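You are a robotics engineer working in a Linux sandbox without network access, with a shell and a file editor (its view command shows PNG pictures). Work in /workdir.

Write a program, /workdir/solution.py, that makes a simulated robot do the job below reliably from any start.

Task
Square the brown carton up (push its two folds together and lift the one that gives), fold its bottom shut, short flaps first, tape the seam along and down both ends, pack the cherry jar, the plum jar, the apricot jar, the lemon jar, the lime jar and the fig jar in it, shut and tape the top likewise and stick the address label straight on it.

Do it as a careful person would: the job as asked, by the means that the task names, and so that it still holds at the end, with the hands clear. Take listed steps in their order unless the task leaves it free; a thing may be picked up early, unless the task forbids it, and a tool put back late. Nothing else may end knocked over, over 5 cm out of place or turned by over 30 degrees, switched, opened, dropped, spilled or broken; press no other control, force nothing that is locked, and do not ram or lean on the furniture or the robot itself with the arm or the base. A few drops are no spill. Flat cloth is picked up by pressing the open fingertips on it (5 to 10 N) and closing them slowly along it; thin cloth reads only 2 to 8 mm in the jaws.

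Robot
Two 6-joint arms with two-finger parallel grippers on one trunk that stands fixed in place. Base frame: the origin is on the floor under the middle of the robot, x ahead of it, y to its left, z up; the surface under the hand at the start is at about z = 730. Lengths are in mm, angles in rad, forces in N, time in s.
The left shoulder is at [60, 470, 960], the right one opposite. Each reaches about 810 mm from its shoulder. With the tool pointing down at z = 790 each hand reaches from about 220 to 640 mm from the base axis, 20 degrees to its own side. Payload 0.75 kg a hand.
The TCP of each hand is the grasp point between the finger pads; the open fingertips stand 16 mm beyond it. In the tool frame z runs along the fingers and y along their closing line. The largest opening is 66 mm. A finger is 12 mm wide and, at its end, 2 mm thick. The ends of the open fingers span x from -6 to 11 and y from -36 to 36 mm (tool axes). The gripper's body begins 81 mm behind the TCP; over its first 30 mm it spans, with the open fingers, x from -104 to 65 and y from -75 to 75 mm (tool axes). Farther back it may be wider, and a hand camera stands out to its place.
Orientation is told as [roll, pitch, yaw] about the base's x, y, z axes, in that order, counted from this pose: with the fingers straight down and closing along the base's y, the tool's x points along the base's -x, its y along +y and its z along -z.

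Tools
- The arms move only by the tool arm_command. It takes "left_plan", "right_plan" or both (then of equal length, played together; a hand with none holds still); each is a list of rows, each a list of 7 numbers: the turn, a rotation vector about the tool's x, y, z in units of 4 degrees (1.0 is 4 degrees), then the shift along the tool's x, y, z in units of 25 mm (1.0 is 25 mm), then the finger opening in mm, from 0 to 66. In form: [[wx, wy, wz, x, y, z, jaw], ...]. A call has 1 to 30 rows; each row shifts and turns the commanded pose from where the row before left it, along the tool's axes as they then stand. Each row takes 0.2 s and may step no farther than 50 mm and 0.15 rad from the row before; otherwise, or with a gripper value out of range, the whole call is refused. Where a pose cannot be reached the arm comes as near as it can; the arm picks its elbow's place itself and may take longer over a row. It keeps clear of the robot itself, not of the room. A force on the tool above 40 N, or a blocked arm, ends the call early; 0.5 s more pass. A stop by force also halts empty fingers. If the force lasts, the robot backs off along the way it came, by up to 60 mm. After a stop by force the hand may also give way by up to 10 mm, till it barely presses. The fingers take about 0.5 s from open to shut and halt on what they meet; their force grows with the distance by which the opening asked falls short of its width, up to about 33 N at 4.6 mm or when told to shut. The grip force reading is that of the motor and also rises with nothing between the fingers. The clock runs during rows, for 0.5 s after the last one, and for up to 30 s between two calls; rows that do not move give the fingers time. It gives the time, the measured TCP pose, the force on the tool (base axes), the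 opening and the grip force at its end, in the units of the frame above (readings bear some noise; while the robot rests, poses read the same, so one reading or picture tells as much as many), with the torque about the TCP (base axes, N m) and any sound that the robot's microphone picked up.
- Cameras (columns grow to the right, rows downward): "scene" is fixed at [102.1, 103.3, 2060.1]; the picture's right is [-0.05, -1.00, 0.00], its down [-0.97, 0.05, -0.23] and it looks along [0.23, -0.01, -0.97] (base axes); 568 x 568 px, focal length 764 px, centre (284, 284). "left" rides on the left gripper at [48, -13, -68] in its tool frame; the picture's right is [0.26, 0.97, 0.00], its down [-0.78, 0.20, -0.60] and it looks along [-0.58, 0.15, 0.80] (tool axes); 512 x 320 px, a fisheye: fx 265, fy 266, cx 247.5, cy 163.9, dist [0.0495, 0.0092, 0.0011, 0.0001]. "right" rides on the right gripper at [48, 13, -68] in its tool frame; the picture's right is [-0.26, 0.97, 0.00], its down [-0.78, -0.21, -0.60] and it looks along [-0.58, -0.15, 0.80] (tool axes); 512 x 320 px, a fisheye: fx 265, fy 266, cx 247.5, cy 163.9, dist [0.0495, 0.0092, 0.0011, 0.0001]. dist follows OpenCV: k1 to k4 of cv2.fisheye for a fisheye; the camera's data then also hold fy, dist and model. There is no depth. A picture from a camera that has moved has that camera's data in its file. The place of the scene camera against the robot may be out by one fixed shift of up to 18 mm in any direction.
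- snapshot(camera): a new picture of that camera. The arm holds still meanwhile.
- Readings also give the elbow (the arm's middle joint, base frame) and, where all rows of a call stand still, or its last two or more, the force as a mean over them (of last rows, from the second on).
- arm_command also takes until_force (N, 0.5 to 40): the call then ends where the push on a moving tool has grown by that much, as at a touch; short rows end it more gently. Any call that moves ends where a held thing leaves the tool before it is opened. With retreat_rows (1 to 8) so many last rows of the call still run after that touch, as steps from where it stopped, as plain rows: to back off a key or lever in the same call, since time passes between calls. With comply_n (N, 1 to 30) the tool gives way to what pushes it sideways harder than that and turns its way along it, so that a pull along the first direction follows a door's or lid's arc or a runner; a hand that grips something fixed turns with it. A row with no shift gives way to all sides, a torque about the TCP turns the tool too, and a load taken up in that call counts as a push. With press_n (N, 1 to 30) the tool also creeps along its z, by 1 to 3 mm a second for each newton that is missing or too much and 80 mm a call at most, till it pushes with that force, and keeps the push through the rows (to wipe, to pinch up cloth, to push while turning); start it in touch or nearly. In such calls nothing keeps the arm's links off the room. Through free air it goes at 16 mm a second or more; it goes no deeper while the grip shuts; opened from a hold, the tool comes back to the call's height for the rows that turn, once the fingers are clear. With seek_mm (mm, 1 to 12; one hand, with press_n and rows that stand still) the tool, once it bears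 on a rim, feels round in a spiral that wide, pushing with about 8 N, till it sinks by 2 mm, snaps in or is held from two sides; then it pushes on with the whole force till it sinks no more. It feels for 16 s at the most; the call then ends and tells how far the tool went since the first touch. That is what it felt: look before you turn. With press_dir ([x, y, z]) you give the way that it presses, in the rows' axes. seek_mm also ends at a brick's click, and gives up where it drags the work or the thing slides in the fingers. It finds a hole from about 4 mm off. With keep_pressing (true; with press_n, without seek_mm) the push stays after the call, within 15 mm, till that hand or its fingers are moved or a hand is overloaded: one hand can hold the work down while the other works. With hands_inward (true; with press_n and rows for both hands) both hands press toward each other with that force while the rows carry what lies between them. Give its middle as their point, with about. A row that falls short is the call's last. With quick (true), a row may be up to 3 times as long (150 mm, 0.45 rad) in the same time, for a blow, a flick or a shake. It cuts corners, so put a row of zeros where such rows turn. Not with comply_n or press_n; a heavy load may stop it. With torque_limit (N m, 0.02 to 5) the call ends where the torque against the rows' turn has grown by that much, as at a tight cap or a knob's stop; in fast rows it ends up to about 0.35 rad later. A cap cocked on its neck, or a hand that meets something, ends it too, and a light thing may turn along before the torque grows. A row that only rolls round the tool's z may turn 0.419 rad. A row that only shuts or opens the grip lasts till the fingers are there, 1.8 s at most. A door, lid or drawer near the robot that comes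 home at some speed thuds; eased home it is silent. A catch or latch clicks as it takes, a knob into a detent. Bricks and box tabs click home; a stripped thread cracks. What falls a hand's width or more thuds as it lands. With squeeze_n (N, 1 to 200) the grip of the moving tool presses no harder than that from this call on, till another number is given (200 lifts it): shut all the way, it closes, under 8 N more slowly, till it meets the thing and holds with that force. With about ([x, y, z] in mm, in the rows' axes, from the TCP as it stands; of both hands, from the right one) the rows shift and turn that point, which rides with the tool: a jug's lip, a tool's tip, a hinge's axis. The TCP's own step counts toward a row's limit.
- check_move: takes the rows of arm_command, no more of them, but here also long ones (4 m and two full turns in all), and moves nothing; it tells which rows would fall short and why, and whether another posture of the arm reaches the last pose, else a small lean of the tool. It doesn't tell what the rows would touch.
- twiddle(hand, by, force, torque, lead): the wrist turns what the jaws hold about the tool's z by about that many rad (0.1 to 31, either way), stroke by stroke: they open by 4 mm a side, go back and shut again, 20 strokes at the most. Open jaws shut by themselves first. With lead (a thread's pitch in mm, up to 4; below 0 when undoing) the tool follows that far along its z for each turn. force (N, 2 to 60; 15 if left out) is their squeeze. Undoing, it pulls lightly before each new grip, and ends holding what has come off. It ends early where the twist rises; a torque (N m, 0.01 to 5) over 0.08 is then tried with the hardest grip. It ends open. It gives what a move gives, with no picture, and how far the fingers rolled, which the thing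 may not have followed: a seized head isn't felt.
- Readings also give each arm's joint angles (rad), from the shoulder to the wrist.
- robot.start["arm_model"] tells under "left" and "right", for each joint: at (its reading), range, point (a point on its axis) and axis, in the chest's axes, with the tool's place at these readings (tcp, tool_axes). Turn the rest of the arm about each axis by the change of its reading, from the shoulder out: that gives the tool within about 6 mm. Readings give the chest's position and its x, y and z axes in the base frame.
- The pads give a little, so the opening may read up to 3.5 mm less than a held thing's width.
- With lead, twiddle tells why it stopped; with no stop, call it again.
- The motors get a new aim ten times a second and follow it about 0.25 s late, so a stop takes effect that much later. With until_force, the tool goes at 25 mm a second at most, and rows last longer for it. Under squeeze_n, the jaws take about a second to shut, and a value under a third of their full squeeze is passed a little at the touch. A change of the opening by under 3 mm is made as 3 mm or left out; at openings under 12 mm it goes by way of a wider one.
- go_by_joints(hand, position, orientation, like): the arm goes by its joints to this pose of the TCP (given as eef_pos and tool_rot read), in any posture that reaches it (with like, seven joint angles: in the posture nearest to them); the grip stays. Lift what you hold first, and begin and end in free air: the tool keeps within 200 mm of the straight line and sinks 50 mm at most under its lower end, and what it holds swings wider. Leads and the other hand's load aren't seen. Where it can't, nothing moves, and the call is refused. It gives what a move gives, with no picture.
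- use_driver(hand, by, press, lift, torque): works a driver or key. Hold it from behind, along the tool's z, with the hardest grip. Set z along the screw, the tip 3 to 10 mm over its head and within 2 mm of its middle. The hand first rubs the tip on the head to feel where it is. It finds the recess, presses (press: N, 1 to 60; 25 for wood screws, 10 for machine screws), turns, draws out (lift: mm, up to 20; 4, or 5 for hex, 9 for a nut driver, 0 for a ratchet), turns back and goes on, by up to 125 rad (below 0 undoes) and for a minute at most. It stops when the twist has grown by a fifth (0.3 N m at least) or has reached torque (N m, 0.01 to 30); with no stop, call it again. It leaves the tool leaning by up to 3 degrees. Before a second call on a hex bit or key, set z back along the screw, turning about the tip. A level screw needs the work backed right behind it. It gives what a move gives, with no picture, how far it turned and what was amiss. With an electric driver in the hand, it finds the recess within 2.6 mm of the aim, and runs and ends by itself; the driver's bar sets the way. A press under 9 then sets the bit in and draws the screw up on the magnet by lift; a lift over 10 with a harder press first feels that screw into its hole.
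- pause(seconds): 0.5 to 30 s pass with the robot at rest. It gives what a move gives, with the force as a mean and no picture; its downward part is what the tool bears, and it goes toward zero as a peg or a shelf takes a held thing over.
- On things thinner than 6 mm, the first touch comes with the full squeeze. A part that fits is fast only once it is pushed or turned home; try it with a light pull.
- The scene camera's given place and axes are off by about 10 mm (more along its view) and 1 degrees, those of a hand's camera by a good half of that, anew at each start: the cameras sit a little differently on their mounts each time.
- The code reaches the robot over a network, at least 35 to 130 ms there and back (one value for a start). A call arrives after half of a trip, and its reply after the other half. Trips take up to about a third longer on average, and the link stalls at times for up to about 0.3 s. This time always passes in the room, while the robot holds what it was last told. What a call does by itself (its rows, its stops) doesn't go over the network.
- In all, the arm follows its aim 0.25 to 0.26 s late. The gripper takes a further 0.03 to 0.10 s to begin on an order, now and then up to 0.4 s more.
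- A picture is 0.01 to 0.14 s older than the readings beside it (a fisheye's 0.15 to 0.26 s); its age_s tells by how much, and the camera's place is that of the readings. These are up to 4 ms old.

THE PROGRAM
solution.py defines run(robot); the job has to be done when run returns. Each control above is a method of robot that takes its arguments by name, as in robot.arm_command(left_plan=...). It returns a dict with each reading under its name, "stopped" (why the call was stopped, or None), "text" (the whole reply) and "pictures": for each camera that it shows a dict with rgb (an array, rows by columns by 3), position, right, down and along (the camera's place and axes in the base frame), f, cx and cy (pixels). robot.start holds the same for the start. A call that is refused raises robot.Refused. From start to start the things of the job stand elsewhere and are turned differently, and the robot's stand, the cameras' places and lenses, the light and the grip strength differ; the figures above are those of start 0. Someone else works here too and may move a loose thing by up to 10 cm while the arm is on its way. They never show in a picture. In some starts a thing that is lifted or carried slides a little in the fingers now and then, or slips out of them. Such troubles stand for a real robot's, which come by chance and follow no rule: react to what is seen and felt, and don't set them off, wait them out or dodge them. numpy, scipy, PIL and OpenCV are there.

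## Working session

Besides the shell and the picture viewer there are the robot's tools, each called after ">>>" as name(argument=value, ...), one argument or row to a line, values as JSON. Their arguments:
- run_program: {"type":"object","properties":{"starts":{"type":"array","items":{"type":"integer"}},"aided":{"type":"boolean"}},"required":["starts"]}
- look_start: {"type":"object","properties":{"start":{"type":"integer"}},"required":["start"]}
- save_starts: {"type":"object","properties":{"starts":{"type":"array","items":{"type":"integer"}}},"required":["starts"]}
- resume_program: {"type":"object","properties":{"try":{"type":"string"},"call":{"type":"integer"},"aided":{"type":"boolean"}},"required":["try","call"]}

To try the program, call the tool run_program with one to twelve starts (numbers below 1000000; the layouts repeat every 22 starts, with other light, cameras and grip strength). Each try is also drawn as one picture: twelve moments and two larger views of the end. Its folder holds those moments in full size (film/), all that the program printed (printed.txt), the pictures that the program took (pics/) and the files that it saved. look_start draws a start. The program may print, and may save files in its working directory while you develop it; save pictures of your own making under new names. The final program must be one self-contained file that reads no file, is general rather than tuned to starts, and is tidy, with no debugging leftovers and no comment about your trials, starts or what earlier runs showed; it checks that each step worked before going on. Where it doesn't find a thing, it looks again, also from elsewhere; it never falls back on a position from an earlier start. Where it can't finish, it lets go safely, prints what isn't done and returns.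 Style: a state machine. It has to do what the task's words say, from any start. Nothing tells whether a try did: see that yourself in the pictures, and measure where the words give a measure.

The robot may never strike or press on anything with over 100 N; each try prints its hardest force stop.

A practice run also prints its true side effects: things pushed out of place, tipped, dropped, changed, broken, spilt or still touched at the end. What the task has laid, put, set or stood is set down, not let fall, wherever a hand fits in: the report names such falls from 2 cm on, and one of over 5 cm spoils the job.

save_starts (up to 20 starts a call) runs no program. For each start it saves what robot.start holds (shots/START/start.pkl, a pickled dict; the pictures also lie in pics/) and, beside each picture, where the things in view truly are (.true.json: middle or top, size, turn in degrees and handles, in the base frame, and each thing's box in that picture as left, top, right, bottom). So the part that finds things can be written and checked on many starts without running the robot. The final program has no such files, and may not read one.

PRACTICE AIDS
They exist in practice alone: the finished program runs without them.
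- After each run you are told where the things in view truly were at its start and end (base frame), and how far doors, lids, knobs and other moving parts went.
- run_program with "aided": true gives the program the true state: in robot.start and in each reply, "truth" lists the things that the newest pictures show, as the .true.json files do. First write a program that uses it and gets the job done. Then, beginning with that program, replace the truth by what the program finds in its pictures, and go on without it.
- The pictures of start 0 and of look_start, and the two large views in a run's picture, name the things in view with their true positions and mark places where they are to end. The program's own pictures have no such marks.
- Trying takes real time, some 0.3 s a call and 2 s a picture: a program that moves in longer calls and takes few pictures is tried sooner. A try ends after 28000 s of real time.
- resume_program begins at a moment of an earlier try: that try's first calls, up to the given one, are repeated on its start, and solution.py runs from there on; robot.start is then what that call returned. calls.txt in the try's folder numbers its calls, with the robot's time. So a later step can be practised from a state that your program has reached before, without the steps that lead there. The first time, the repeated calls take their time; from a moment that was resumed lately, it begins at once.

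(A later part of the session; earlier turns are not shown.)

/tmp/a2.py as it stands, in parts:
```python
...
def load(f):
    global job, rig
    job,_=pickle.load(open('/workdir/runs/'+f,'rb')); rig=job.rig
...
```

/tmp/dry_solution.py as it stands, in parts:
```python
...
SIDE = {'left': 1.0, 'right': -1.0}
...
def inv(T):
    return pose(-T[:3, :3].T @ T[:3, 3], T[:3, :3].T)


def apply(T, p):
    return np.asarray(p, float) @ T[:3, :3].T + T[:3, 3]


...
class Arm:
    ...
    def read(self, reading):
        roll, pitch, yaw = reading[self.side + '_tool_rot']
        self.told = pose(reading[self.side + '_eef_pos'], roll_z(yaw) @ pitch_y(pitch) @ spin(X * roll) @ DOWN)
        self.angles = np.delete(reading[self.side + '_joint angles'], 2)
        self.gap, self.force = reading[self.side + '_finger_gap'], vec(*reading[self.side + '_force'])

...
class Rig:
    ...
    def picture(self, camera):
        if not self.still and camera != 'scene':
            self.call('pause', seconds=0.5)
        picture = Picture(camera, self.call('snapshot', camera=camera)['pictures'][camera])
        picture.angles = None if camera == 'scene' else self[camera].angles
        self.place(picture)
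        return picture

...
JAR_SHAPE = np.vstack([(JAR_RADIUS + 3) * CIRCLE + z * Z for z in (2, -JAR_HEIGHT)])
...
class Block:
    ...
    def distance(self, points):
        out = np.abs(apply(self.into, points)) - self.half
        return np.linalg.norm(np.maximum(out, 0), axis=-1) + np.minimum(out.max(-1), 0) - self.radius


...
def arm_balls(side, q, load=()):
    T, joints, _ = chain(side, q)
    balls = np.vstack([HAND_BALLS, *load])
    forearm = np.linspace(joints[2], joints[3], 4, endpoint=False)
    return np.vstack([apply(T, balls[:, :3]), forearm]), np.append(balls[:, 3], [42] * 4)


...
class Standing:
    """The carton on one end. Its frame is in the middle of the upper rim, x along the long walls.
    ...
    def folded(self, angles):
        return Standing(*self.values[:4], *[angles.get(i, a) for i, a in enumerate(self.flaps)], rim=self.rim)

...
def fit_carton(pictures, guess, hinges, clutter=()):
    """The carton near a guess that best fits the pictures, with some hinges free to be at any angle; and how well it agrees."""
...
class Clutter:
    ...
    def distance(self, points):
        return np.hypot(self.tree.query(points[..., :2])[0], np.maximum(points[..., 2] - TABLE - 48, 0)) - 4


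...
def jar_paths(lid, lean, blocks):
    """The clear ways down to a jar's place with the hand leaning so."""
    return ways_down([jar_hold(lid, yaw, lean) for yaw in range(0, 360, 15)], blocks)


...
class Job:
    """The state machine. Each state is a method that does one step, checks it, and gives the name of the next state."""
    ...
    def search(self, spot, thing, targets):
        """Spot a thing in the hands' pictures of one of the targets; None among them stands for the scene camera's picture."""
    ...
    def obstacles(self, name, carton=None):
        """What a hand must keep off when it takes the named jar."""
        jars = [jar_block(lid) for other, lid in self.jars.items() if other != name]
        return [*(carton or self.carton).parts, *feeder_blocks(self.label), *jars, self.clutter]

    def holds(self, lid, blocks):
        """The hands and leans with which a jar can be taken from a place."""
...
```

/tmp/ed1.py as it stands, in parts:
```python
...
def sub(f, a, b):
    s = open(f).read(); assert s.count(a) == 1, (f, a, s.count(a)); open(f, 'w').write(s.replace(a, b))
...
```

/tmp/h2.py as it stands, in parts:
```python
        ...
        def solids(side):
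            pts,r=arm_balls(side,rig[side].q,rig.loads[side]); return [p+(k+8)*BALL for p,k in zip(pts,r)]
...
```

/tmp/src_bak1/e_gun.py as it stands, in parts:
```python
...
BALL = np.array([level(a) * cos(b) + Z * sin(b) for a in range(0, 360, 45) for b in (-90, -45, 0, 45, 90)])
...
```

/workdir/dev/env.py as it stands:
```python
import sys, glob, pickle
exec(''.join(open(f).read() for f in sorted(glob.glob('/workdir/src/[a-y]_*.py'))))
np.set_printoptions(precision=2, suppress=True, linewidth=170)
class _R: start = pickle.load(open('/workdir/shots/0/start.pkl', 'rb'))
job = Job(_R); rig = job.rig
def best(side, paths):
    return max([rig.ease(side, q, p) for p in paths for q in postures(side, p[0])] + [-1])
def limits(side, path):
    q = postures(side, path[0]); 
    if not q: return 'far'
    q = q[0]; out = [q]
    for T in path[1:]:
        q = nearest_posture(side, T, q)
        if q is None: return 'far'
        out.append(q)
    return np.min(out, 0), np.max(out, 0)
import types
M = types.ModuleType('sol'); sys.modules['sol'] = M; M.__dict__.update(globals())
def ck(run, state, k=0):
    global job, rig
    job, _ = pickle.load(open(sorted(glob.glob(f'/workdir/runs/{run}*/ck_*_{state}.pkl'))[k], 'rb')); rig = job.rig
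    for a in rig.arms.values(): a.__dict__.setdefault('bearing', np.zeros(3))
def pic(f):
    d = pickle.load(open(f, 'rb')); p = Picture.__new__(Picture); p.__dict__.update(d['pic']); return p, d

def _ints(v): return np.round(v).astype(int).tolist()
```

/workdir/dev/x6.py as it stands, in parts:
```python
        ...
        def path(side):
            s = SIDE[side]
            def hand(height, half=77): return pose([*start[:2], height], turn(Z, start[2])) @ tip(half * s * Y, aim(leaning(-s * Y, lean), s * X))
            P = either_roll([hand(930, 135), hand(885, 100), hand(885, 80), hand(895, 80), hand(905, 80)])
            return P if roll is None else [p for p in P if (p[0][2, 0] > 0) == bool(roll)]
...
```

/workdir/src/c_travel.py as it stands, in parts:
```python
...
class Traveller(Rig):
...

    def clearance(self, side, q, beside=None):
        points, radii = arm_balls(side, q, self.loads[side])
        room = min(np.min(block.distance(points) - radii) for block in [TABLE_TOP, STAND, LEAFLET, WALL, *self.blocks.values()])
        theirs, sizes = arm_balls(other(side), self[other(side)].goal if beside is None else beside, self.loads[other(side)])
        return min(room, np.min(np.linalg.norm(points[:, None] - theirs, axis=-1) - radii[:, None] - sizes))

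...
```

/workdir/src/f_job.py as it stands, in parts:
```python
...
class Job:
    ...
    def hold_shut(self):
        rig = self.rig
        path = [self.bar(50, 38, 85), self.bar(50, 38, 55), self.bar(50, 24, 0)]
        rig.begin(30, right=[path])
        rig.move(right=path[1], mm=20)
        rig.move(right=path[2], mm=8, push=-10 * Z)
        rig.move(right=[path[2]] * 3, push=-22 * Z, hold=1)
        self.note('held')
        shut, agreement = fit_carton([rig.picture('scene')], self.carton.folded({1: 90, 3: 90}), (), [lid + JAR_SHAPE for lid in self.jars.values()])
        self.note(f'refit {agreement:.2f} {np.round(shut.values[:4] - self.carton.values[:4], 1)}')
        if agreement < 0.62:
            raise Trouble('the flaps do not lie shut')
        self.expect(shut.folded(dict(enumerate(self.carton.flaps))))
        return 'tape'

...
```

View /workdir/v/r1.png

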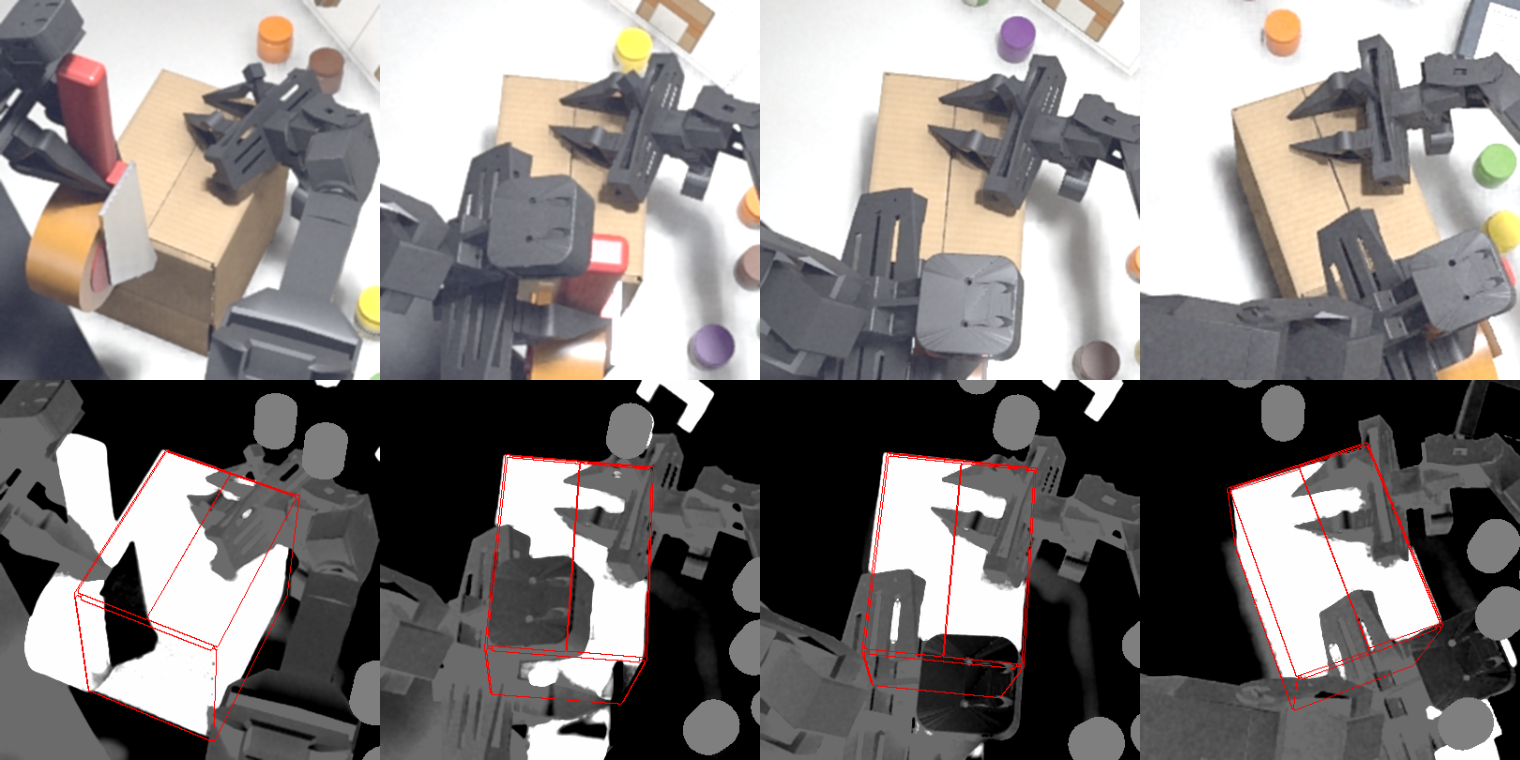

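```bash
cd /workdir; cat src/e_gun.py | sed -n 1,104p; cat > /tmp/r2.py <<'EOF'
exec(open('dev/env.py').read()); Job.lay=None
import os, re
res=[]
for run in sorted(glob.glob('runs/10[1-5]_start*')):
    hs=sorted(glob.glob(f'{run}/ck_*_hold_shut.pkl')); ts=[x for x in sorted(glob.glob(f'{run}/ck_*_tape.pkl')) if re.search(r'ck_\d+_tape',x)]
    lines=[l for l in open(run+'/log.txt') if 'refit' in l]
    if not (len(hs)==len(ts)==len(lines)): continue
    for h,t,l in zip(hs,ts,lines):
        n=int(os.path.basename(t)[3:6])
        p=[x for x in sorted(glob.glob(f'{run}/p_*_scene.pkl')) if int(os.path.basename(x)[2:5])<=n][-1]
        try:
            j0,_=pickle.load(open(h,'rb')); j1,_=pickle.load(open(t,'rb'))
        except Exception as e: continue
        P,d=pic(p)
        true=np.array(eval(re.search(r' S(\[.*?\])',l).group(1))[:4])
        g=j0.carton.folded({1:90,3:90}); rig=j1.rig
        cl=[lid+JAR_SHAPE for lid in j0.jars.values()]
        for side in SIDE:
            pts,rs=arm_balls(side,rig[side].q,rig.loads[side])
            cl+=[p+(r+6)*BALL for p,r in zip(pts,rs) if side=='left' or r>25]
        s,a=fit_carton([P],g,(),cl)
        def ev(c):
            T=Standing(*true,0,0,0,0,rim=g.rim).T
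            return [apply(inv(T),apply(c.T,[u,0,0]))[1] for u in (-105,105)]+[apply(inv(T),c.T[:3,3])[0]]
        res.append([ev(g),ev(j1.carton),ev(s)])
        print(run[5:],n,f'{a:.2f}',*np.round(res[-1]).astype(int).tolist(), flush=True)
res=np.array(res); print(np.sqrt((res**2).mean(0)), np.abs(res).max(0))
EOF
timeout 550 python3 /tmp/r2.py
```

```text
# ---------------------------------------------------------------- the tape gun
# Its frame is in the roller's middle: x away from the handle, y to the side of the roll, z along the roller.


def gun_grip(droop):
    """The gun's pose in the tool's axes when it hangs so far from square to the fingers."""
    return pose(-4 * Z, turn(Y, -droop) @ turn(X, 180)) @ pose([182, -32, 0])


GUN_GRASP = inv(gun_grip(35))  # slanted, so that the gun's weight can turn it but little before its handle meets the hand
GUN_BALLS = np.array([[0, 0, 0, 28], [-20, 25, 0, 28], [-106, 58, 0, 58], [-200, 32, 0, 20], [-280, 32, 0, 20]], float)


def gun_load(grip):
    return np.column_stack([apply(grip, GUN_BALLS[:, :3]), GUN_BALLS[:, 3]])


GRIP_YIELD = 2.5  # degrees for each N m
SIDE_YIELD, LOW_SAG = 4.0, 4.0  # the loaded arm leaves the roller so far to its side, and so much lower on the upright carton's near end
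BY_WALL, ON_TOP = 120.5, 14.5  # the roller's middle when it touches an end wall or the top
# The stages of taping: the roller's place along the seam and its height, the gun's slant, and the force on the roller.
# The roller would stick at the carton's edges, so at each of them it leaves the carton and lands anew.
ROLLER_WAY = {'to near end': [(-153, 36, 91, 0, 0), (-129, -50, 95, 0, 0)],
              'near end': [(-BY_WALL, -50, 95, -12, 0), (-BY_WALL, -27, 95, -12, 0), (-BY_WALL, -8, 95, -12, 0)],
              'to top': [(-126, 4, 95, 0, 0), (-126, 16, 95, 0, 0), (-116, 30, 92, 0, 0), (-95, 24, 92, 0, 0)],
              'first half': [(-95, ON_TOP, 92, 0, 1), (-93, ON_TOP, 92, 0, 7), (-70, ON_TOP, 92, 0, 9), (-10, ON_TOP, 86, 0, 10)],
              'second half': [(50, ON_TOP, 83, 0, 11), (102, ON_TOP, 80, 0, 11)],
              'to far end': [(112, 24, 76, 0, 0), (128, 20, 62, 0, 0), (132, 4, 46, 0, 0), (128, -7, 36, 0, 0)],
              'far end': [(BY_WALL, -8, 36, 12, 0), (BY_WALL, -28, 36, 12, 0), (BY_WALL, -50, 36, 12, 0)],
              'cut': [(BY_WALL, -50, 56, 12, 0), (BY_WALL, -50, 62, 12, 0)],
              'away': [(142, -42, 56, 0, 0), (140, 35, 60, 0, 0)]}

HANDLE = ((CORNERS * (58, 4, 9))[:, None] + 7 * BALL).reshape(-1, 3) + (-228, 32, 0)
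ROLL_MIDDLE = vec(-104.5, 60.5, 0)
ROLL_FACE = ROLL_MIDDLE + 55 * CIRCLE + 23.7 * Z
ROLL = np.vstack([ROLL_FACE, ROLL_FACE * (1, 1, -1)])
GUN_LEVEL = TABLE + 29


def gun_edges(view, gun, reach):
    """Points on the gun's outlines, their outward directions, how many pixels farther out an edge lies, and how clear it is."""
    red, green, _ = np.moveaxis(view.colours, -1, 0)
    tints, redness = np.dstack([np.sqrt(view.colours), warmth(view.colours)]), np.minimum((red - green) / (red + green + 0.03), 0.3)
    offsets, beside_handle, found = np.linspace(-reach, reach, 4 * reach + 1), view.draw([apply(gun, HANDLE)]) == 0, []
    for solid, image, free in ((ROLL, tints, beside_handle), (ROLL_FACE, tints, beside_handle), (HANDLE, redness, True)):
        points, outward = view.outline(apply(gun, solid))
        pixels = view.project(points)[:, None] + outward[:, None] * offsets[:, None]
        seen = sample(np.uint8(view.shown & free), pixels, cv2.BORDER_CONSTANT).all(1)
        slope = np.linalg.norm(np.gradient(np.atleast_3d(sample(image, pixels)), axis=1), axis=-1)
        slope = cv2.GaussianBlur(slope, (5, 3), 1.0) * np.exp(-0.5 * (offsets / reach) ** 2)
        found.append([part[seen] for part in (points, outward, offsets[slope.argmax(1)], np.minimum(slope.max(1) / 0.01, 1))])
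    return map(np.concatenate, zip(*found))


def trace_gun(view, guess, doubt):
    """Fit the gun's outlines near a guess that may be off by so many mm and degrees about its grip.

    Gives its pose and the share of the outlines that lies on edges.
    """
    grip, x = pose(GUN_GRASP[:3, 3]), np.zeros(6)

    def placed(values):
        return guess @ grip @ pose(values[:3] * doubt[:3], spin(np.radians(values[3:] * doubt[3:]))) @ inv(grip)

    for reach in (20, 12, 8, 5, 4, 3):
        points, outward, miss, clear = gun_edges(view, placed(x), reach)
        moved = [view.project(apply(placed(x + way / 100) @ inv(placed(x)), points)) for way in np.eye(6)]
        slopes, step = np.column_stack([100 * ((pixels - view.project(points)) * outward).sum(1) for pixels in moved]), np.zeros(6)
        for width in np.maximum(reach / 4 * 0.8 ** np.arange(12), 1):
            weight = clear / (1 + ((miss - slopes @ step) / width) ** 2) ** 2 / width ** 2 / 10
            step = np.linalg.solve(slopes.T * weight @ slopes + np.eye(6), slopes.T * weight @ miss - x)
        x = x + step
    return placed(x), np.sum(clear * (np.abs(miss - slopes @ step) < 1.5)) / max(len(miss), 40)


def held_gun(picture, hand, last):
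    """The gun's pose in the axes of the hand whose own picture shows it, or None. It is likely to be near its last one."""
    view = View(picture, apply(hand @ last, [-175, 32, 16]), 75, 0.4)
    guesses = [last] + [shifted(gun_grip(droop), off * X) for droop in (35, 42, 49, 56) for off in (0, 9)]
    fits = [trace_gun(view, hand @ guess, vec(6, 2, 5, 1, 8, 3)) for guess in guesses]
    gun, share = max(fits, key=lambda fit: fit[1] - 0.008 * apart(fit[0], hand @ last)[1])
    return inv(hand) @ gun if share > 0.68 else None


def spot_gun(picture):
    """The pose of the gun where it lies on the table, or None: an orange ring with a red middle, and a red handle."""
    step = 4.0
    colours, shown, points = plan_view(picture, (150, -300), (800, 900), GUN_LEVEL + 20, step)
    red, green, blue = np.moveaxis(colours, -1, 0)
    hue, warm = (green - blue) / (np.abs(red - blue) + 0.01), shown & (warmth(colours) > 0.2)
    is_red, is_orange = (np.float32(warm & mask) for mask in (hue < 0.22, (hue > 0.26) & (hue < 0.8)))
    radius = step * np.hypot(*np.mgrid[-14:15, -14:15])
    hub, ring = (mask / np.float32(mask.sum()) for mask in (radius < 35, (radius > 41) & (radius < 54)))
    score = np.minimum(cv2.filter2D(is_red, -1, hub), cv2.filter2D(is_orange, -1, ring))
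    middle, line = points[np.unravel_index(score.argmax(), score.shape)], np.linspace((-290, 32, 0), (-170, 32, 0), 20)
    poses = [pose(middle - 20 * Z, turn(Z, yaw)) @ pose(-ROLL_MIDDLE) for yaw in range(0, 360, 3)]
    reds = sample(cv2.blur(is_red, (5, 5)), np.array([(apply(T, line) - points[0, 0])[:, 1::-1] / step for T in poses])).mean(1)
    if score.max() < 0.45 or reds.max() < 0.4:
        return None
    guess = poses[reds.argmax()]
    gun, share = trace_gun(View(picture, apply(guess, [-170, 45, 0]), 170, 0.9), guess, vec(10, 10, 2, 0.3, 0.3, 4))
    return gun if share > 0.5 else None
101_start66 338 0.97 [-4, 0, -3] [-2, 2, -1] [-4, 2, -1]
101_start69 288 0.96 [5, 4, 1] [1, -1, 0] [0, 0, 0]
101_start69 689 0.97 [3, -1, -10] [3, 1, -1] [2, 0, 0]
101_start70 259 0.99 [-1, -1, -2] [1, 1, 0] [3, -1, 0]
101_start70 692 0.98 [0, 4, 0] [0, 4, 0] [0, 4, 0]
101_start75 307 0.97 [-2, -1, -1] [1, -2, 0] [1, -3, 0]
101_start75 765 0.97 [2, 3, 0] [3, 2, 0] [2, 2, 0]
101_start77 265 0.98 [0, -2, -2] [0, -1, -2] [0, -1, -2]
101_start77 707 0.98 [1, 1, -1] [0, 0, -2] [0, 0, -2]
101_start79 300 0.96 [4, 2, -1] [1, 1, -1] [1, 1, -1]
101_start79 742 0.97 [1, 0, -1] [1, 0, -2] [1, 0, -2]
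101_start80 335 0.97 [2, 5, 0] [-1, 2, 0] [0, 2, -1]
101_start80 753 0.98 [-1, 1, -1] [1, 3, -1] [0, 3, -1]
101_start82 297 0.96 [-3, -3, -1] [-2, 1, -1] [-1, 0, -1]
101_start82 758 0.97 [0, 2, -1] [1, 3, -2] [-1, 4, -1]
101_start82 849 0.97 [-1, 3, 0] [-1, 3, 0] [-1, 3, 0]
101_start84 276 0.97 [-3, -6, 3] [1, -3, 2] [2, -5, 2]
101_start86 281 0.98 [0, 3, -2] [-2, 0, -2] [-2, 1, -2]
101_start86 718 0.98 [-4, 1, -2] [-3, 0, -2] [-3, 0, -2]
101_start87 347 0.96 [2, -4, 8] [-1, 0, -2] [-1, 0, -2]
102_start120 339 0.96 [-3, -3, 0] [-1, -1, 1] [-1, -1, 1]
103_start124 362 0.96 [3, 5, -2] [-3, 12, -3] [-1, 2, -3]
103_start125 286 0.97 [1, 2, 0] [-2, -1, -1] [-2, -1, -1]
103_start126 303 0.97 [2, 3, -2] [0, 0, -2] [0, 0, -2]
103_start126 894 0.97 [-1, 1, -2] [0, 4, -2] [0, 4, -2]
103_start127 260 0.97 [2, 2, -1] [-1, -1, -1] [-1, -1, -1]
103_start127 876 0.97 [0, 0, 0] [1, -1, 0] [1, -1, 0]
103_start128 262 0.96 [3, 1, 3] [1, 0, 3] [1, -1, 3]
103_start129 305 0.98 [1, 5, -2] [-1, 2, 1] [-1, 1, 1]
103_start129 958 0.98 [1, -1, -2] [0, 0, -2] [0, 0, -2]
103_start130 280 0.98 [-1, 4, -2] [-3, 3, 0] [-2, 2, -4]
103_start66 330 0.97 [-3, -4, -2] [-3, 1, -1] [-3, 1, -1]
103_start73 258 0.97 [6, 3, 1] [4, -1, 1] [4, -1, 1]
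103_start82 299 0.96 [-1, -3, -1] [-1, 1, -1] [-1, 1, -1]
103_start82 911 0.97 [-1, -1, -1] [1, 1, 0] [1, 1, 0]
103_start84 267 0.97 [-2, -5, 1] [0, -3, 2] [1, -3, 2]
103_start84 977 0.97 [-1, -3, 0] [0, -2, 1] [0, -3, 1]
103_start87 355 0.97 [2, 3, -2] [-1, 0, -1] [-1, 0, -1]
104_start131 358 0.97 [0, 5, -1] [-3, 2, -1] [-2, 1, -3]
104_start131 936 0.98 [-5, 0, -3] [-3, 0, -4] [-3, 0, -2]
104_start132 344 0.96 [-3, -2, -1] [-1, 2, -1] [-1, 2, -1]
104_start133 268 0.98 [2, 5, 0] [-1, 2, -1] [-1, 2, 0]
104_start133 961 0.98 [-1, 1, -1] [0, 1, -2] [0, 1, -2]
104_start134 261 0.96 [-2, -2, -3] [-3, 1, -2] [-3, 1, -2]
104_start134 806 0.97 [0, 3, -1] [0, 2, -1] [0, 2, -1]
104_start134 892 0.97 [0, 2, -1] [0, 2, -1] [0, 2, -1]
104_start135 457 0.99 [-4, -2, 0] [2, 4, 7] [2, 4, 7]
104_start136 252 0.98 [2, 6, 0] [1, 4, -2] [1, 4, -2]
104_start136 786 0.99 [2, 2, -1] [3, 4, -1] [3, 4, -1]
104_start137 283 0.98 [3, 2, 0] [3, 0, -1] [3, 0, -1]
104_start137 944 0.98 [0, 0, 0] [2, 2, -1] [2, 1, -1]
104_start138 323 0.99 [0, -2, 1] [1, 2, 2] [1, 2, 0]
104_start138 946 0.98 [1, 0, 1] [2, 0, 0] [2, 0, 0]
104_start139 366 0.97 [-2, -3, 0] [0, -1, 0] [0, -1, 0]
104_start139 933 0.98 [2, 1, 0] [3, -1, 0] [3, -1, 0]
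104_start140 367 0.97 [5, 3, 0] [0, 0, 0] [0, 0, 0]
104_start140 983 0.98 [2, 1, -1] [2, 1, -1] [2, 1, -1]
104_start141 278 0.97 [5, 4, 0] [1, -1, -1] [3, -2, -2]
104_start141 850 0.97 [1, -1, 0] [2, -1, -1] [2, -1, -1]
104_start142 276 0.97 [-3, -2, 0] [-1, 2, -1] [0, 1, -1]
104_start142 926 0.98 [0, 1, 1] [-1, 1, 0] [-1, 1, 0]
105_start131 353 0.98 [0, -3, -3] [0, 1, -2] [0, 1, -2]
105_start135 297 0.99 [7, 2, 1] [4, 6, 6] [4, 4, 6]
105_start143 252 0.98 [1, 2, 1] [0, 2, 0] [0, 1, 0]
105_start143 681 0.98 [1, -1, 0] [2, 2, 0] [2, 2, 0]
105_start144 268 0.97 [-1, -1, -2] [0, 1, 0] [0, 1, 0]
105_start144 675 0.98 [1, 1, -1] [1, 1, -1] [1, 1, -1]
105_start145 337 0.93 [-3, -1, 0] [-3, 2, 2] [-1, 1, 1]
105_start145 770 0.96 [1, 2, -1] [1, 2, -1] [1, 2, -1]
105_start146 319 0.96 [-2, -1, -1] [-1, 2, 0] [-1, 2, 0]
105_start146 777 0.97 [1, 3, -1] [3, 3, 0] [3, 3, 0]
105_start147 288 0.97 [2, 4, 1] [0, 1, 1] [0, 1, 1]
105_start147 689 0.98 [0, 1, 1] [1, 2, 1] [2, 1, 1]
105_start148 309 0.98 [-3, -4, -2] [0, 0, 0] [0, -1, -6]
105_start148 715 0.97 [-2, 1, -2] [-1, 2, -1] [-2, 2, -1]
105_start149 255 0.97 [4, 3, 2] [-3, 7, 0] [0, 0, 0]
105_start149 734 0.97 [-1, -1, 1] [0, 0, 0] [0, 0, 0]
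105_start150 260 0.98 [1, -2, 2] [-1, -4, -2] [0, -5, -2]
105_start150 696 0.98 [1, -2, 1] [2, -3, -2] [3, -5, -2]
105_start151 300 0.97 [0, -2, -1] [30, -1, -1] [1, 2, 1]
105_start151 398 0.97 [1, 3, 0] [24, -4, -1] [2, 3, 1]
105_start151 490 0.96 [0, 2, 0] [22, -1, 0] [0, 2, 0]
105_start151 585 0.96 [-1, 2, -1] [21, 1, 0] [0, 4, 1]
105_start152 318 0.98 [-3, 0, -2] [0, 3, -2] [0, 3, -2]
105_start152 760 0.98 [-1, 2, -1] [0, 3, -1] [0, 3, -1]
[[2.33 2.65 1.92]
 [5.53 2.56 1.6 ]
 [1.65 2.11 1.76]] [[ 7.01  6.09  9.7 ]
 [29.93 12.41  6.7 ]
 [ 3.87  5.11  6.7 ]]
```

```bash
cd /workdir; cp -r src /tmp/src_105; cat > /tmp/e1.py <<'EOF'
exec(open('/tmp/ed1.py').read())
F='/workdir/src/f_job.py'; T='/workdir/src/c_travel.py'
sub(F,"""        shut, agreement = fit_carton([rig.picture('scene')], self.carton.folded({1: 90, 3: 90}), (), [lid + JAR_SHAPE for lid in self.jars.values()])
""","""        clutter = [*rig.solids(), *[lid + JAR_SHAPE for lid in self.jars.values()]]
        shut, agreement = fit_carton([rig.picture('scene')], self.carton.folded({1: 90, 3: 90}), (), clutter)
""")
sub(T,"""    def clearance(self, side, q, beside=None):""","""    def solids(self):
        \"\"\"Convex solids that cover the forearms, the hands and what they carry.\"\"\"
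        return [point + (radius + 6) * BALL for side, arm in self.arms.items()
                for point, radius in zip(*arm_balls(side, arm.q, self.loads[side])) if radius > 25 or len(self.loads[side])]

    def clearance(self, side, q, beside=None):""")
EOF
python3 /tmp/e1.py; sed -n 268,304p src/f_job.py; for s in 131 135; do grep -v '^     #' runs/105_start$s/log.txt | sed -n '/^draw_near/,$p' | cut -c1-190 | tail -70; done
```

```text
    def find_label(self):
        self.label = self.search(spot_label, 'label', [None, *([] if self.label is None else [self.label[:3, 3]]), *SWEEP[::-1]])
        self.rig.blocks['feeder'] = feeder_blocks(self.label)[0]

    # ------------------------------------------------------------ handling jars

    def spot_jar(self, picture, name):
        """Where a picture shows a jar: at its old place or, if it has been moved, where no other one is known to be."""
        old, others = self.jars.get(name), [p for other, p in self.lids().items() if other != name]
        lid = old is not None and trace_lid(picture, old)
        if lid and lid_misfit(lid[1], name) < 1.5:
            return lid[0]
        strays = [(lid_misfit(colour, name), 0 if old is None else np.linalg.norm(p - old), p) for p, colour in find_lids(picture)
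                  if all(np.linalg.norm(p - known) > 25 for known in others) and all(part.distance(p) > 10 for part in self.carton.parts[:1])]
        strays = [(misfit + distance / 300, p) for misfit, distance, p in strays if misfit < 1 and distance < 160]
        return min(strays, key=lambda stray: stray[0], default=(0, None))[1]

    def find_jar(self, name):
        self.missing = name
        lid = self.search(lambda picture: self.spot_jar(picture, name), f'{name} jar', [self.jars.get(name, SWEEP[2]), *SWEEP, None])
        self.missing = None
        return lid

    def obstacles(self, name, carton=None):
        """What a hand must keep off when it takes the named jar."""
        jars = [jar_block(lid) for other, lid in self.jars.items() if other != name]
        return [*(carton or self.carton).parts, *feeder_blocks(self.label), *jars, self.clutter]

    def holds(self, lid, blocks):
        """The hands and leans with which a jar can be taken from a place."""
        ways = [(lean, jar_paths(lid, lean, blocks)) for lean in (12, -14, 28, -28, 42, -42)]
        for least in (0.2, 0.07):
            holds = [(side, lean) for lean, paths in ways for side in ('right', 'left') if self.rig.can(side, paths, least)]
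            if holds:
                return holds
        return []
  [752] look 477-483 [0.98] S[345,1,43,0,0,-41,-1,-40] err[0.2,-2.2,0.8,-0.5,0.0,-0.4,-1.2,0.0]
spread @483
  [761] spread L e[-2,0,6] 0d F[1,-1,2] g60 R e[3,-1,1] 1d F[0,1,2] g60 S[345,3,42,0,0,-40,0,-41] t[0.0,0.0,843.12]
  [763] spread L e[-2,-3,16] 1d F[-3,0,5] g60 R e[4,1,8] 1d F[3,8,5] g60 S[344,1,42,0,-27,-40,-29,-41] t[0.0,-0.0,843.21]
  [766] spread L e[0,1,13] 1d F[1,-1,5] g60 R e[4,-2,2] 1d F[3,0,6] g60 S[345,1,42,0,-78,-41,-88,-40] t[0.0,-0.0,843.43]
  [768] spread L e[0,1,4] 0d F[-1,0,-3] g60 R e[2,-3,1] 1d F[-2,-4,-2] g60 S[344,1,42,0,-39,-40,-45,-41] t[0.0,0.0,843.2]
  [769] spread L e[0,1,4] 0d F[1,-1,-2] g60 R e[0,-3,-1] 0d F[1,0,-4] g60 S[345,1,42,0,-39,-40,-45,-41] t[0.0,0.0,843.11]
  [777] look 492-498 [0.98] S[343,-1,42,0,-43,-41,-44,-40] err[-1.2,-2.2,0.2,0.3,0.0,-0.5,1.0,0.9]
pack @498
  [794] look 505-511 [0.98] S[344,-1,42,0,-43,-41,-44,-40] err[-0.7,-2.2,0.2,0.3,0.0,-0.5,1.0,0.9]
pack @511
  [804] at jar L e[1,1,-1] 0d F[-6,1,2] g66 S[345,2,42,0,-39,-41,-45,-40] t[0.0,0.0,843.28]
  [807] lifted L e[-2,-1,-11] 1d F[0,0,-5] g46 S[345,2,42,0,-39,-41,-45,-40] t[0.0,0.0,843.28]
  [819] jar down L e[-2,-1,1] 1d F[0,-2,7] g46 S[343,2,42,0,-43,-41,-44,-40] t[-0.0,-0.01,843.67]
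  [827] look 528-534 [0.98] S[338,2,42,0,-43,-41,-44,-40] err[-0.2,-1.9,0.6,0.3,0.0,-0.5,0.8,0.8]
pack @534
  [845] at jar L e[2,-5,10] 1d F[-9,4,2] g66 S[340,5,41,0,-39,-41,-44,-40] t[0.01,0.0,844.18]
  [848] lifted L e[0,-2,1] 0d F[1,0,-4] g44 S[340,5,41,0,-39,-41,-44,-40] t[0.01,0.0,844.18]
  [865] jar down L e[5,-4,11] 1d F[-2,-1,18] g44 S[340,5,41,0,-39,-40,-44,-40] t[0.0,0.0,843.64]
  [873] look 556-562 [0.98] S[340,9,42,1,-43,-41,-44,-40] err[-0.6,-2.1,0.3,0.8,0.0,-0.8,0.6,0.0]
pack @562
  [905] at jar R e[0,0,-1] 0d F[-8,-6,2] g66 S[342,10,41,0,-43,-41,-44,-41] t[-0.0,-0.01,844.0]
  [908] lifted R e[0,-1,-11] 1d F[0,-1,-4] g47 S[342,10,42,0,-38,-41,-44,-41] t[0.01,-0.0,843.66]
  [930] jar down R e[1,-1,-1] 1d F[-1,-2,1] g46 S[346,10,41,0,-38,-41,-44,-41] t[0.0,-0.01,843.75]
  [940] look 588-594 [0.98] S[349,7,41,1,-43,-41,-44,-40] err[0.1,-2.4,0.1,0.8,0.0,-1.0,0.5,0.0]
pack @594
  [950] at jar R e[4,-3,7] 1d F[-8,-5,1] g66 S[350,8,41,0,-43,-41,-44,-40] t[0.0,-0.01,844.05]
  [953] lifted R e[1,-3,-2] 0d F[0,-1,-5] g46 S[350,8,41,0,-43,-41,-44,-40] t[0.0,-0.01,844.05]
  [961] jar down R e[3,0,7] 1d F[-7,-7,6] g46 S[350,8,41,0,-43,-41,-44,-40] t[0.01,-0.01,843.84]
  [970] look 613-619 [0.98] S[348,7,41,1,-43,-41,-44,-40] err[-0.8,-2.9,0.3,0.6,-5.0,-1.0,0.5,0.0]
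pack @619
  [980] at jar R e[3,2,0] 0d F[-9,-7,3] g66 S[350,8,41,0,-43,-41,-44,-40] t[0.01,-0.01,843.84]
  note: ['stopped in row 6 (right hand): the held thing left the tool; the commanded pose is now the measured one']
TROUBLE pack a move was cut short: stopped in row 6 (right hand): the held thing left the tool; the commanded pose is now the measured one [2353, 1708, 1717, 398, 411, 436]
  [983] at R e[0,0,1] 0d F[3,2,0] g0 S[350,9,41,0,-38,-41,-44,-40] t[0.01,-0.0,843.77]
recover @628
  [999] look 632-640 [0.98] S[348,7,41,1,-43,-41,-45,-40] err[-0.4,-2.9,0.1,0.3,0.0,-1.0,-0.7,0.0]
pick_up @640
  [1009] loose [532. -84. 753.] 1 0 {'name': 'lemon jar','centre': [532.0,-90.0,753.0],'size': [48.0,48.0,46.0],'yaw': -7.0,'tilt': 0,'foot_top_z': [730.0,776.0]} R e[-1,3,-11] 1d F[-6,-6,-1
  [1014] look 649-655 [0.98] S[348,7,42,0,-43,-41,-45,-40] err[-0.4,-2.4,0.3,0.1,0.0,-1.0,-0.7,0.0]
pack @655
  [1026] at jar R e[3,2,8] 0d F[-8,-7,2] g66 S[351,9,41,0,-43,-41,-45,-40] t[0.0,-0.01,843.85]
  [1029] lifted R e[2,1,0] 0d F[-1,0,-5] g46 S[350,9,41,0,-38,-41,-45,-40] t[0.01,-0.0,843.77]
  [1040] jar down R e[1,0,6] 0d F[0,-2,11] g46 S[347,8,41,0,-43,-40,-44,-40] t[-0.0,0.0,843.69]
  [1049] look 672-678 [0.98] S[341,5,40,1,-43,-41,-45,-40] err[-0.5,-2.2,0.4,0.6,0.0,-1.0,-0.8,0.4]
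pack @678
uncover @678
TROUBLE uncover the cherry jar is out of reach [2374, 2370]
  [1049] at S[342,7,39,0,-43,-40,-44,-40] t[-0.01,-0.0,843.41]
recover @679
  [1063] look 682-688 [0.97] S[341,5,40,0,-43,-40,-45,-40] err[-0.2,-2.8,-0.1,0.1,0.0,-0.4,-0.8,0.0]
pack @688
uncover @688
TROUBLE uncover the cherry jar is out of reach [2374, 2370]
  [1063] at S[342,7,40,0,-43,-40,-44,-40] t[-0.01,0.01,843.88]
recover @689
  [1078] look 692-698 [0.98] S[341,5,40,0,-41,-40,-45,-40] err[-0.2,-2.8,-0.1,0.1,0.0,-0.4,-0.8,0.0]
pack @698
uncover @698
TROUBLE uncover the cherry jar is out of reach [2374, 2370]
  [1078] at S[342,7,40,0,-41,-40,-44,-40] t[-0.01,0.01,843.88]
recover @699
  [1092] look 702-708 [0.98] S[341,5,40,0,-41,-40,-45,-40] err[-0.2,-2.8,-0.1,0.1,0.0,-0.4,-0.8,0.0]
pack @708
uncover @708
TROUBLE uncover the cherry jar is out of reach [2374, 2370]
  [1092] at S[342,7,40,0,-41,-40,-44,-40] t[-0.01,0.01,843.88]
recover @709
  [1107] look 712-718 [0.98] S[341,5,40,0,-42,-40,-43,-40] err[-0.2,-2.4,0.1,0.1,0.0,-0.4,1.0,0.0]
pack @718
  [672] look 415-421 [0.97] S[342,4,45,0,2,-44,-2,-44] err[1.2,0.7,-0.4,-0.3,1.9,-1.6,-1.8,0.0]
spread @421
  [682] spread L e[2,3,-1] 1d F[1,-2,2] g60 R e[-1,-1,-1] 1d F[0,2,2] g60 S[341,3,45,0,1,-42,0,-43] t[-0.0,0.0,843.11]
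  [684] spread L e[-1,-3,4] 1d F[-1,-2,4] g60 R e[3,1,7] 1d F[5,7,3] g60 S[342,4,44,0,-33,-42,-32,-43] t[-0.0,-0.0,843.21]
  [687] spread L e[-1,-2,3] 1d F[0,-3,6] g60 R e[3,0,3] 1d F[0,2,7] g60 S[342,3,44,0,-90,-44,-89,-43] t[-0.0,-0.01,843.44]
  [689] spread L e[1,2,-5] 1d F[1,1,-4] g60 R e[1,-1,3] 1d F[-3,-4,-2] g60 S[342,4,44,0,-46,-42,-45,-43] t[-0.0,-0.0,843.21]
  [690] spread L e[0,1,-5] 0d F[-2,1,-3] g60 R e[1,-1,1] 1d F[-1,1,-4] g60 S[342,4,44,0,-46,-42,-45,-43] t[-0.0,-0.0,843.21]
  [698] look 430-436 [0.97] S[342,3,44,0,-48,-42,-46,-43] err[0.8,-1.0,-0.2,-0.3,-2.0,0.8,-0.6,0.0]
pack @436
  [708] at jar R e[1,-1,-2] 0d F[2,0,3] g66 S[340,5,43,0,-48,-42,-45,-43] t[-0.01,-0.01,843.86]
  [711] lifted R e[3,-1,0] 1d F[0,0,-5] g47 S[340,5,43,0,-48,-42,-45,-43] t[-0.0,-0.01,843.79]
  [723] jar down R e[-2,0,-2] 1d F[1,2,1] g47 S[341,6,43,0,-48,-42,-46,-43] t[0.0,-0.01,843.68]
  [734] look 456-462 [0.97] S[341,6,42,0,-48,-42,-46,-43] err[0.6,-0.8,-0.6,-0.3,-2.1,0.7,-0.6,0.0]
pack @462
  [744] at jar R e[-1,-2,-2] 1d F[1,1,3] g66 S[351,36,27,0,-48,-42,-46,-64] t[-0.01,-0.01,843.77]
  [747] lifted R e[-1,-2,-2] 0d F[-1,0,-6] g47 S[351,36,27,0,-48,-42,-44,-64] t[-0.01,-0.01,843.78]
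  [764] jar down R e[-2,2,4] 0d F[-2,-4,5] g46 S[350,33,27,0,-48,-42,-46,-43] t[0.0,0.0,843.65]
  [776] look 482-488 [0.93] S[351,32,27,0,-48,-42,-46,-43] err[0.8,-1.2,0.2,-0.8,0.0,0.3,0.0,20.9]
draw_near @488
  [783] pinched 0.0 R e[0,0,-1] 0d F[2,1,2] g0 S[350,32,27,0,-46,-42,-44,-64] t[-0.0,0.0,843.18]
TROUBLE draw_near the right fingers have shut on nothing [2315, 2315, 2307, 1953, 1938]
  [783] at R e[0,0,-1] 0d F[2,1,2] g0 S[350,32,27,0,-46,-42,-44,-64] t[-0.0,0.0,843.18]
recover @494
  [795] look 498-504 [0.97] S[351,32,27,0,-48,-42,-45,-62] err[0.2,-1.3,0.1,-0.8,-2.4,-0.2,0.0,2.0]
draw_near @504
  [803] pinched 2.6 R e[-3,0,-2] 0d F[-2,-3,4] g3 S[350,32,27,0,-46,-42,-44,-64] t[-0.0,0.0,843.15]
  [813] look 513-519 [0.97] S[348,6,42,0,-48,-41,-44,-62] err[1.3,-0.5,-0.4,-0.8,0.0,0.4,0.2,0.0]
pack @519
  [837] look 531-537 [0.97] S[348,6,42,0,-48,-41,-44,-62] err[1.3,-0.5,-0.4,-0.3,0.0,0.4,0.2,0.0]
pack @537
  [847] at jar R e[1,1,-1] 0d F[-5,-4,1] g65 S[346,11,42,0,-48,-41,-44,-64] t[-0.0,-0.01,843.99]
  [850] lifted R e[1,0,-6] 1d F[-1,0,-5] g47 S[346,11,42,0,-48,-41,-44,-64] t[-0.01,-0.01,843.88]
  [870] jar down R e[-4,1,-1] 0d F[-6,-9,4] g46 S[348,10,42,0,-46,-41,-44,-64] t[0.0,-0.01,843.83]
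  [881] look 555-561 [0.97] S[350,8,40,0,-48,-41,-44,-62] err[0.9,-0.6,-0.2,-0.6,-2.5,0.1,0.2,0.0]
pack @561
  [893] at jar R e[3,-1,6] 0d F[-11,-5,1] g66 S[350,7,40,0,-48,-41,-44,-64] t[0.0,-0.01,843.94]
  [896] lifted R e[0,-2,-1] 0d F[-1,0,-5] g46 S[349,8,40,0,-48,-42,-44,-64] t[-0.0,0.0,843.22]
  [912] jar down R e[11,11,45] 5d F[0,-1,31] g48 S[350,8,40,0,-48,-41,-44,-64] t[0.0,-0.01,843.88]
  note: ['heard: thud']
  [920] look 581-587 [0.96] S[351,6,40,-1,-48,-41,-44,-62] err[0.6,-0.3,-0.1,-1.3,0.0,-0.3,0.1,0.0]
pack @587
  [930] at jar R e[4,1,4] 1d F[2,0,2] g66 S[352,5,40,0,-48,-41,-44,-64] t[0.0,-0.01,844.07]
  [934] lifted R e[3,-1,1] 0d F[-1,1,-4] g46 S[352,5,40,0,-48,-41,-44,-64] t[0.0,-0.01,844.07]
  [944] jar down R e[2,1,9] 1d F[0,-2,17] g45 S[351,5,40,0,-48,-41,-44,-62] t[-0.0,0.01,843.55]
  [953] look 605-611 [0.97] S[346,4,40,-1,-48,-41,-44,-62] err[-0.1,0.2,-0.1,-1.1,0.0,-0.3,0.0,1.2]
pack @611
uncover @611
TROUBLE uncover the apricot jar is out of reach [2374, 2370]
  [953] at S[346,4,40,0,-48,-41,-44,-64] t[-0.0,-0.0,843.36]
recover @612
  [964] look 615-621 [0.96] S[347,4,40,0,-48,-41,-45,-64] err[1.4,-0.2,-0.3,-0.6,0.0,-0.3,-0.6,0.0]
pack @621
uncover @621
TROUBLE uncover the apricot jar is out of reach [2374, 2370]
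  [964] at S[346,4,40,0,-48,-41,-44,-64] t[-0.01,0.01,843.9]
recover @622
  [975] look 625-631 [0.96] S[347,4,40,0,-47,-41,-45,-65] err[1.4,-0.2,-0.3,-0.6,0.0,0.3,-0.6,0.0]
pack @631
uncover @631
TROUBLE uncover the apricot jar is out of reach [2374, 2370]
  [975] at S[346,4,40,0,-47,-41,-44,-65] t[-0.01,0.01,843.9]
recover @632
  [986] look 635-641 [0.97] S[346,5,40,0,-46,-40,-45,-65] err[0.9,0.8,-0.3,-0.3,0.0,1.0,-0.6,0.0]
pack @641
uncover @641
TROUBLE uncover the apricot jar is out of reach [2374, 2370]
  [986] at S[346,4,40,0,-46,-41,-44,-65] t[-0.01,0.01,843.9]
recover @642
  [996] look 645-651 [0.97] S[346,4,40,0,-46,-40,-45,-65] err[0.9,-0.2,-0.3,-0.6,0.0,1.0,-0.6,0.0]
pack @651
```

```bash
cd /workdir; sed -n '/^pack @462/,/at jar/p' runs/105_start135/log.txt | cut -c1-260; cat > /tmp/r3.py <<'EOF'
exec(open('dev/env.py').read()); Job.lay=None
for run in ('105_start131','105_start135'):
    ck(run,'uncover',0)
    print(run, {k:_ints(v) for k,v in job.jars.items()}, {k:_ints(v) for k,v in job.packed.items()}, job.label[:3,3], job.carton.values)
    for name,lid in job.jars.items():
        B=job.obstacles(name)
        print(name,'all',job.holds(lid,B),'no clutter',job.holds(lid,B[:-1]),'none',job.holds(lid,[]), 'clutter d',job.clutter.distance(lid[None]))
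        for lean in (12,-14,28,-28,42,-42):
            print('  ',lean,[len(jar_paths(lid,lean,b)) for b in (B,B[:-1])],[max([rig.best(s,p) for p in jar_paths(lid,lean,b)]+[-1]) for b in (B,B[:-1]) for s in SIDE])
    im=np.full((760,1100,3),255,np.uint8)
    for x,y in job.clutter.tree.data: cv2.circle(im,(int(560-y),int(860-x)),2,(0,0,0),-1)
    for n,l in job.jars.items(): cv2.circle(im,(int(560-l[1]),int(860-l[0])),24,(0,0,255),2)
    cv2.imwrite(f'v/cl_{run[-3:]}.png',im)
a=[cv2.imread(f'v/cl_{s}.png') for s in (131,135)]
b=[cv2.resize(pic(sorted(glob.glob(f'runs/105_start{s}/p_*_scene.pkl'))[-1])[0].rgb[...,::-1],(760,760)) for s in (131,135)]
cv2.imwrite('v/r3.png',cv2.resize(np.vstack([np.hstack(x) for x in zip(a,b)]),None,fx=0.7,fy=0.7,interpolation=cv2.INTER_AREA))
EOF
timeout 300 python3 /tmp/r3.py
```

```text
pack @462
     #463 r n13 lag[-61,-145,194] 79d dq[-7.1,-37.3,2.8,-16.0,31.2,-74.3] F[3,-1,6] g65.7
     #464 r n1 lag[0,4,-3] 1d dq[-0.0,1.1,-0.9,0.9,0.8,-0.6] F[2,1,6] g66.0
     #465 r n1 lag[0,2,-11] 1d dq[0.1,1.6,-0.2,0.5,-0.7,0.4] F[0,-1,5] g66.0
     #466 r n1 lag[-4,-1,-12] 2d dq[0.1,1.6,0.1,0.3,0.1,0.0] F[-5,-4,1] g65.7
     #467 r n2 lag[1,5,23] 1d dq[0.1,-1.6,-2.9,-0.5,5.3,1.8] F[1,0,6] g66.0
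     #470 r n6 lag[5,-3,55] 1d dq[-1.2,-7.0,-2.0,-2.6,9.6,3.3] F[1,1,3] g66.0
  [744] at jar R e[-1,-2,-2] 1d F[1,1,3] g66 S[351,36,27,0,-48,-42,-46,-64] t[-0.01,-0.01,843.77]
105_start131 {'cherry': [674, 351, 776], 'plum': [430, -95, 776]} {'apricot': [0, 29, -66], 'lime': [64, 33, -62], 'fig': [64, -33, -62], 'lemon': [-64, 33, -62]} [638.18  75.99 805.  ] [341.48   4.52  39.74   0.82 -42.8  -40.75 -45.2  -40.1 ]
cherry all [] no clutter [] none [] clutter d [62.16]
   12 [24, 24] [np.float64(0.014519933016039918), -1, np.float64(0.014519933016039918), -1]
   -14 [24, 24] [np.float64(0.01532365038261603), -1, np.float64(0.01532365038261603), -1]
   28 [24, 24] [np.float64(0.02543094204822216), -1, np.float64(0.02543094204822216), -1]
   -28 [20, 24] [np.float64(0.029404908912812555), -1, np.float64(0.029404908912812555), -1]
   42 [20, 24] [np.float64(0.029703870844275865), -1, np.float64(0.029703870844275865), -1]
   -42 [14, 24] [np.float64(0.027954600253357012), -1, np.float64(0.027954600253357012), -1]
plum all [] no clutter [('right', -42)] none [('right', 12), ('right', -14), ('right', 28), ('right', -28), ('right', 42), ('left', 42), ('right', -42), ('left', -42)] clutter d [51.9]
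   12 [0, 0] [-1, -1, -1, -1]
   -14 [0, 0] [-1, -1, -1, -1]
   28 [0, 0] [-1, -1, -1, -1]
   -28 [0, 0] [-1, -1, -1, -1]
   42 [0, 0] [-1, -1, -1, -1]
   -42 [0, 7] [-1, -1, -1, 0.35]
105_start135 {'apricot': [614, 249, 776]} {'cherry': [0, 29, -66], 'plum': [64, 33, -62], 'lemon': [64, -33, -62], 'lime': [0, -29, -66], 'fig': [-64, 33, -62]} [ 630.22 -116.95  805.  ] [346.     4.    39.52  -0.78 -48.   -41.4  -44.3  -62.25]
apricot all [] no clutter [('left', 12), ('left', -14), ('left', 28), ('left', -28), ('left', 42), ('left', -42)] none [('left', 12), ('left', -14), ('left', 28), ('left', -28), ('left', 42), ('left', -42)] clutter d [-2.62]
   12 [0, 24] [-1, -1, np.float64(0.2543824982763704), -1]
   -14 [0, 24] [-1, -1, np.float64(0.27865130695938045), -1]
   28 [0, 24] [-1, -1, 0.35, -1]
   -28 [0, 24] [-1, -1, 0.35, -1]
   42 [0, 24] [-1, -1, 0.35, -1]
   -42 [0, 24] [-1, -1, 0.35, -1]
```

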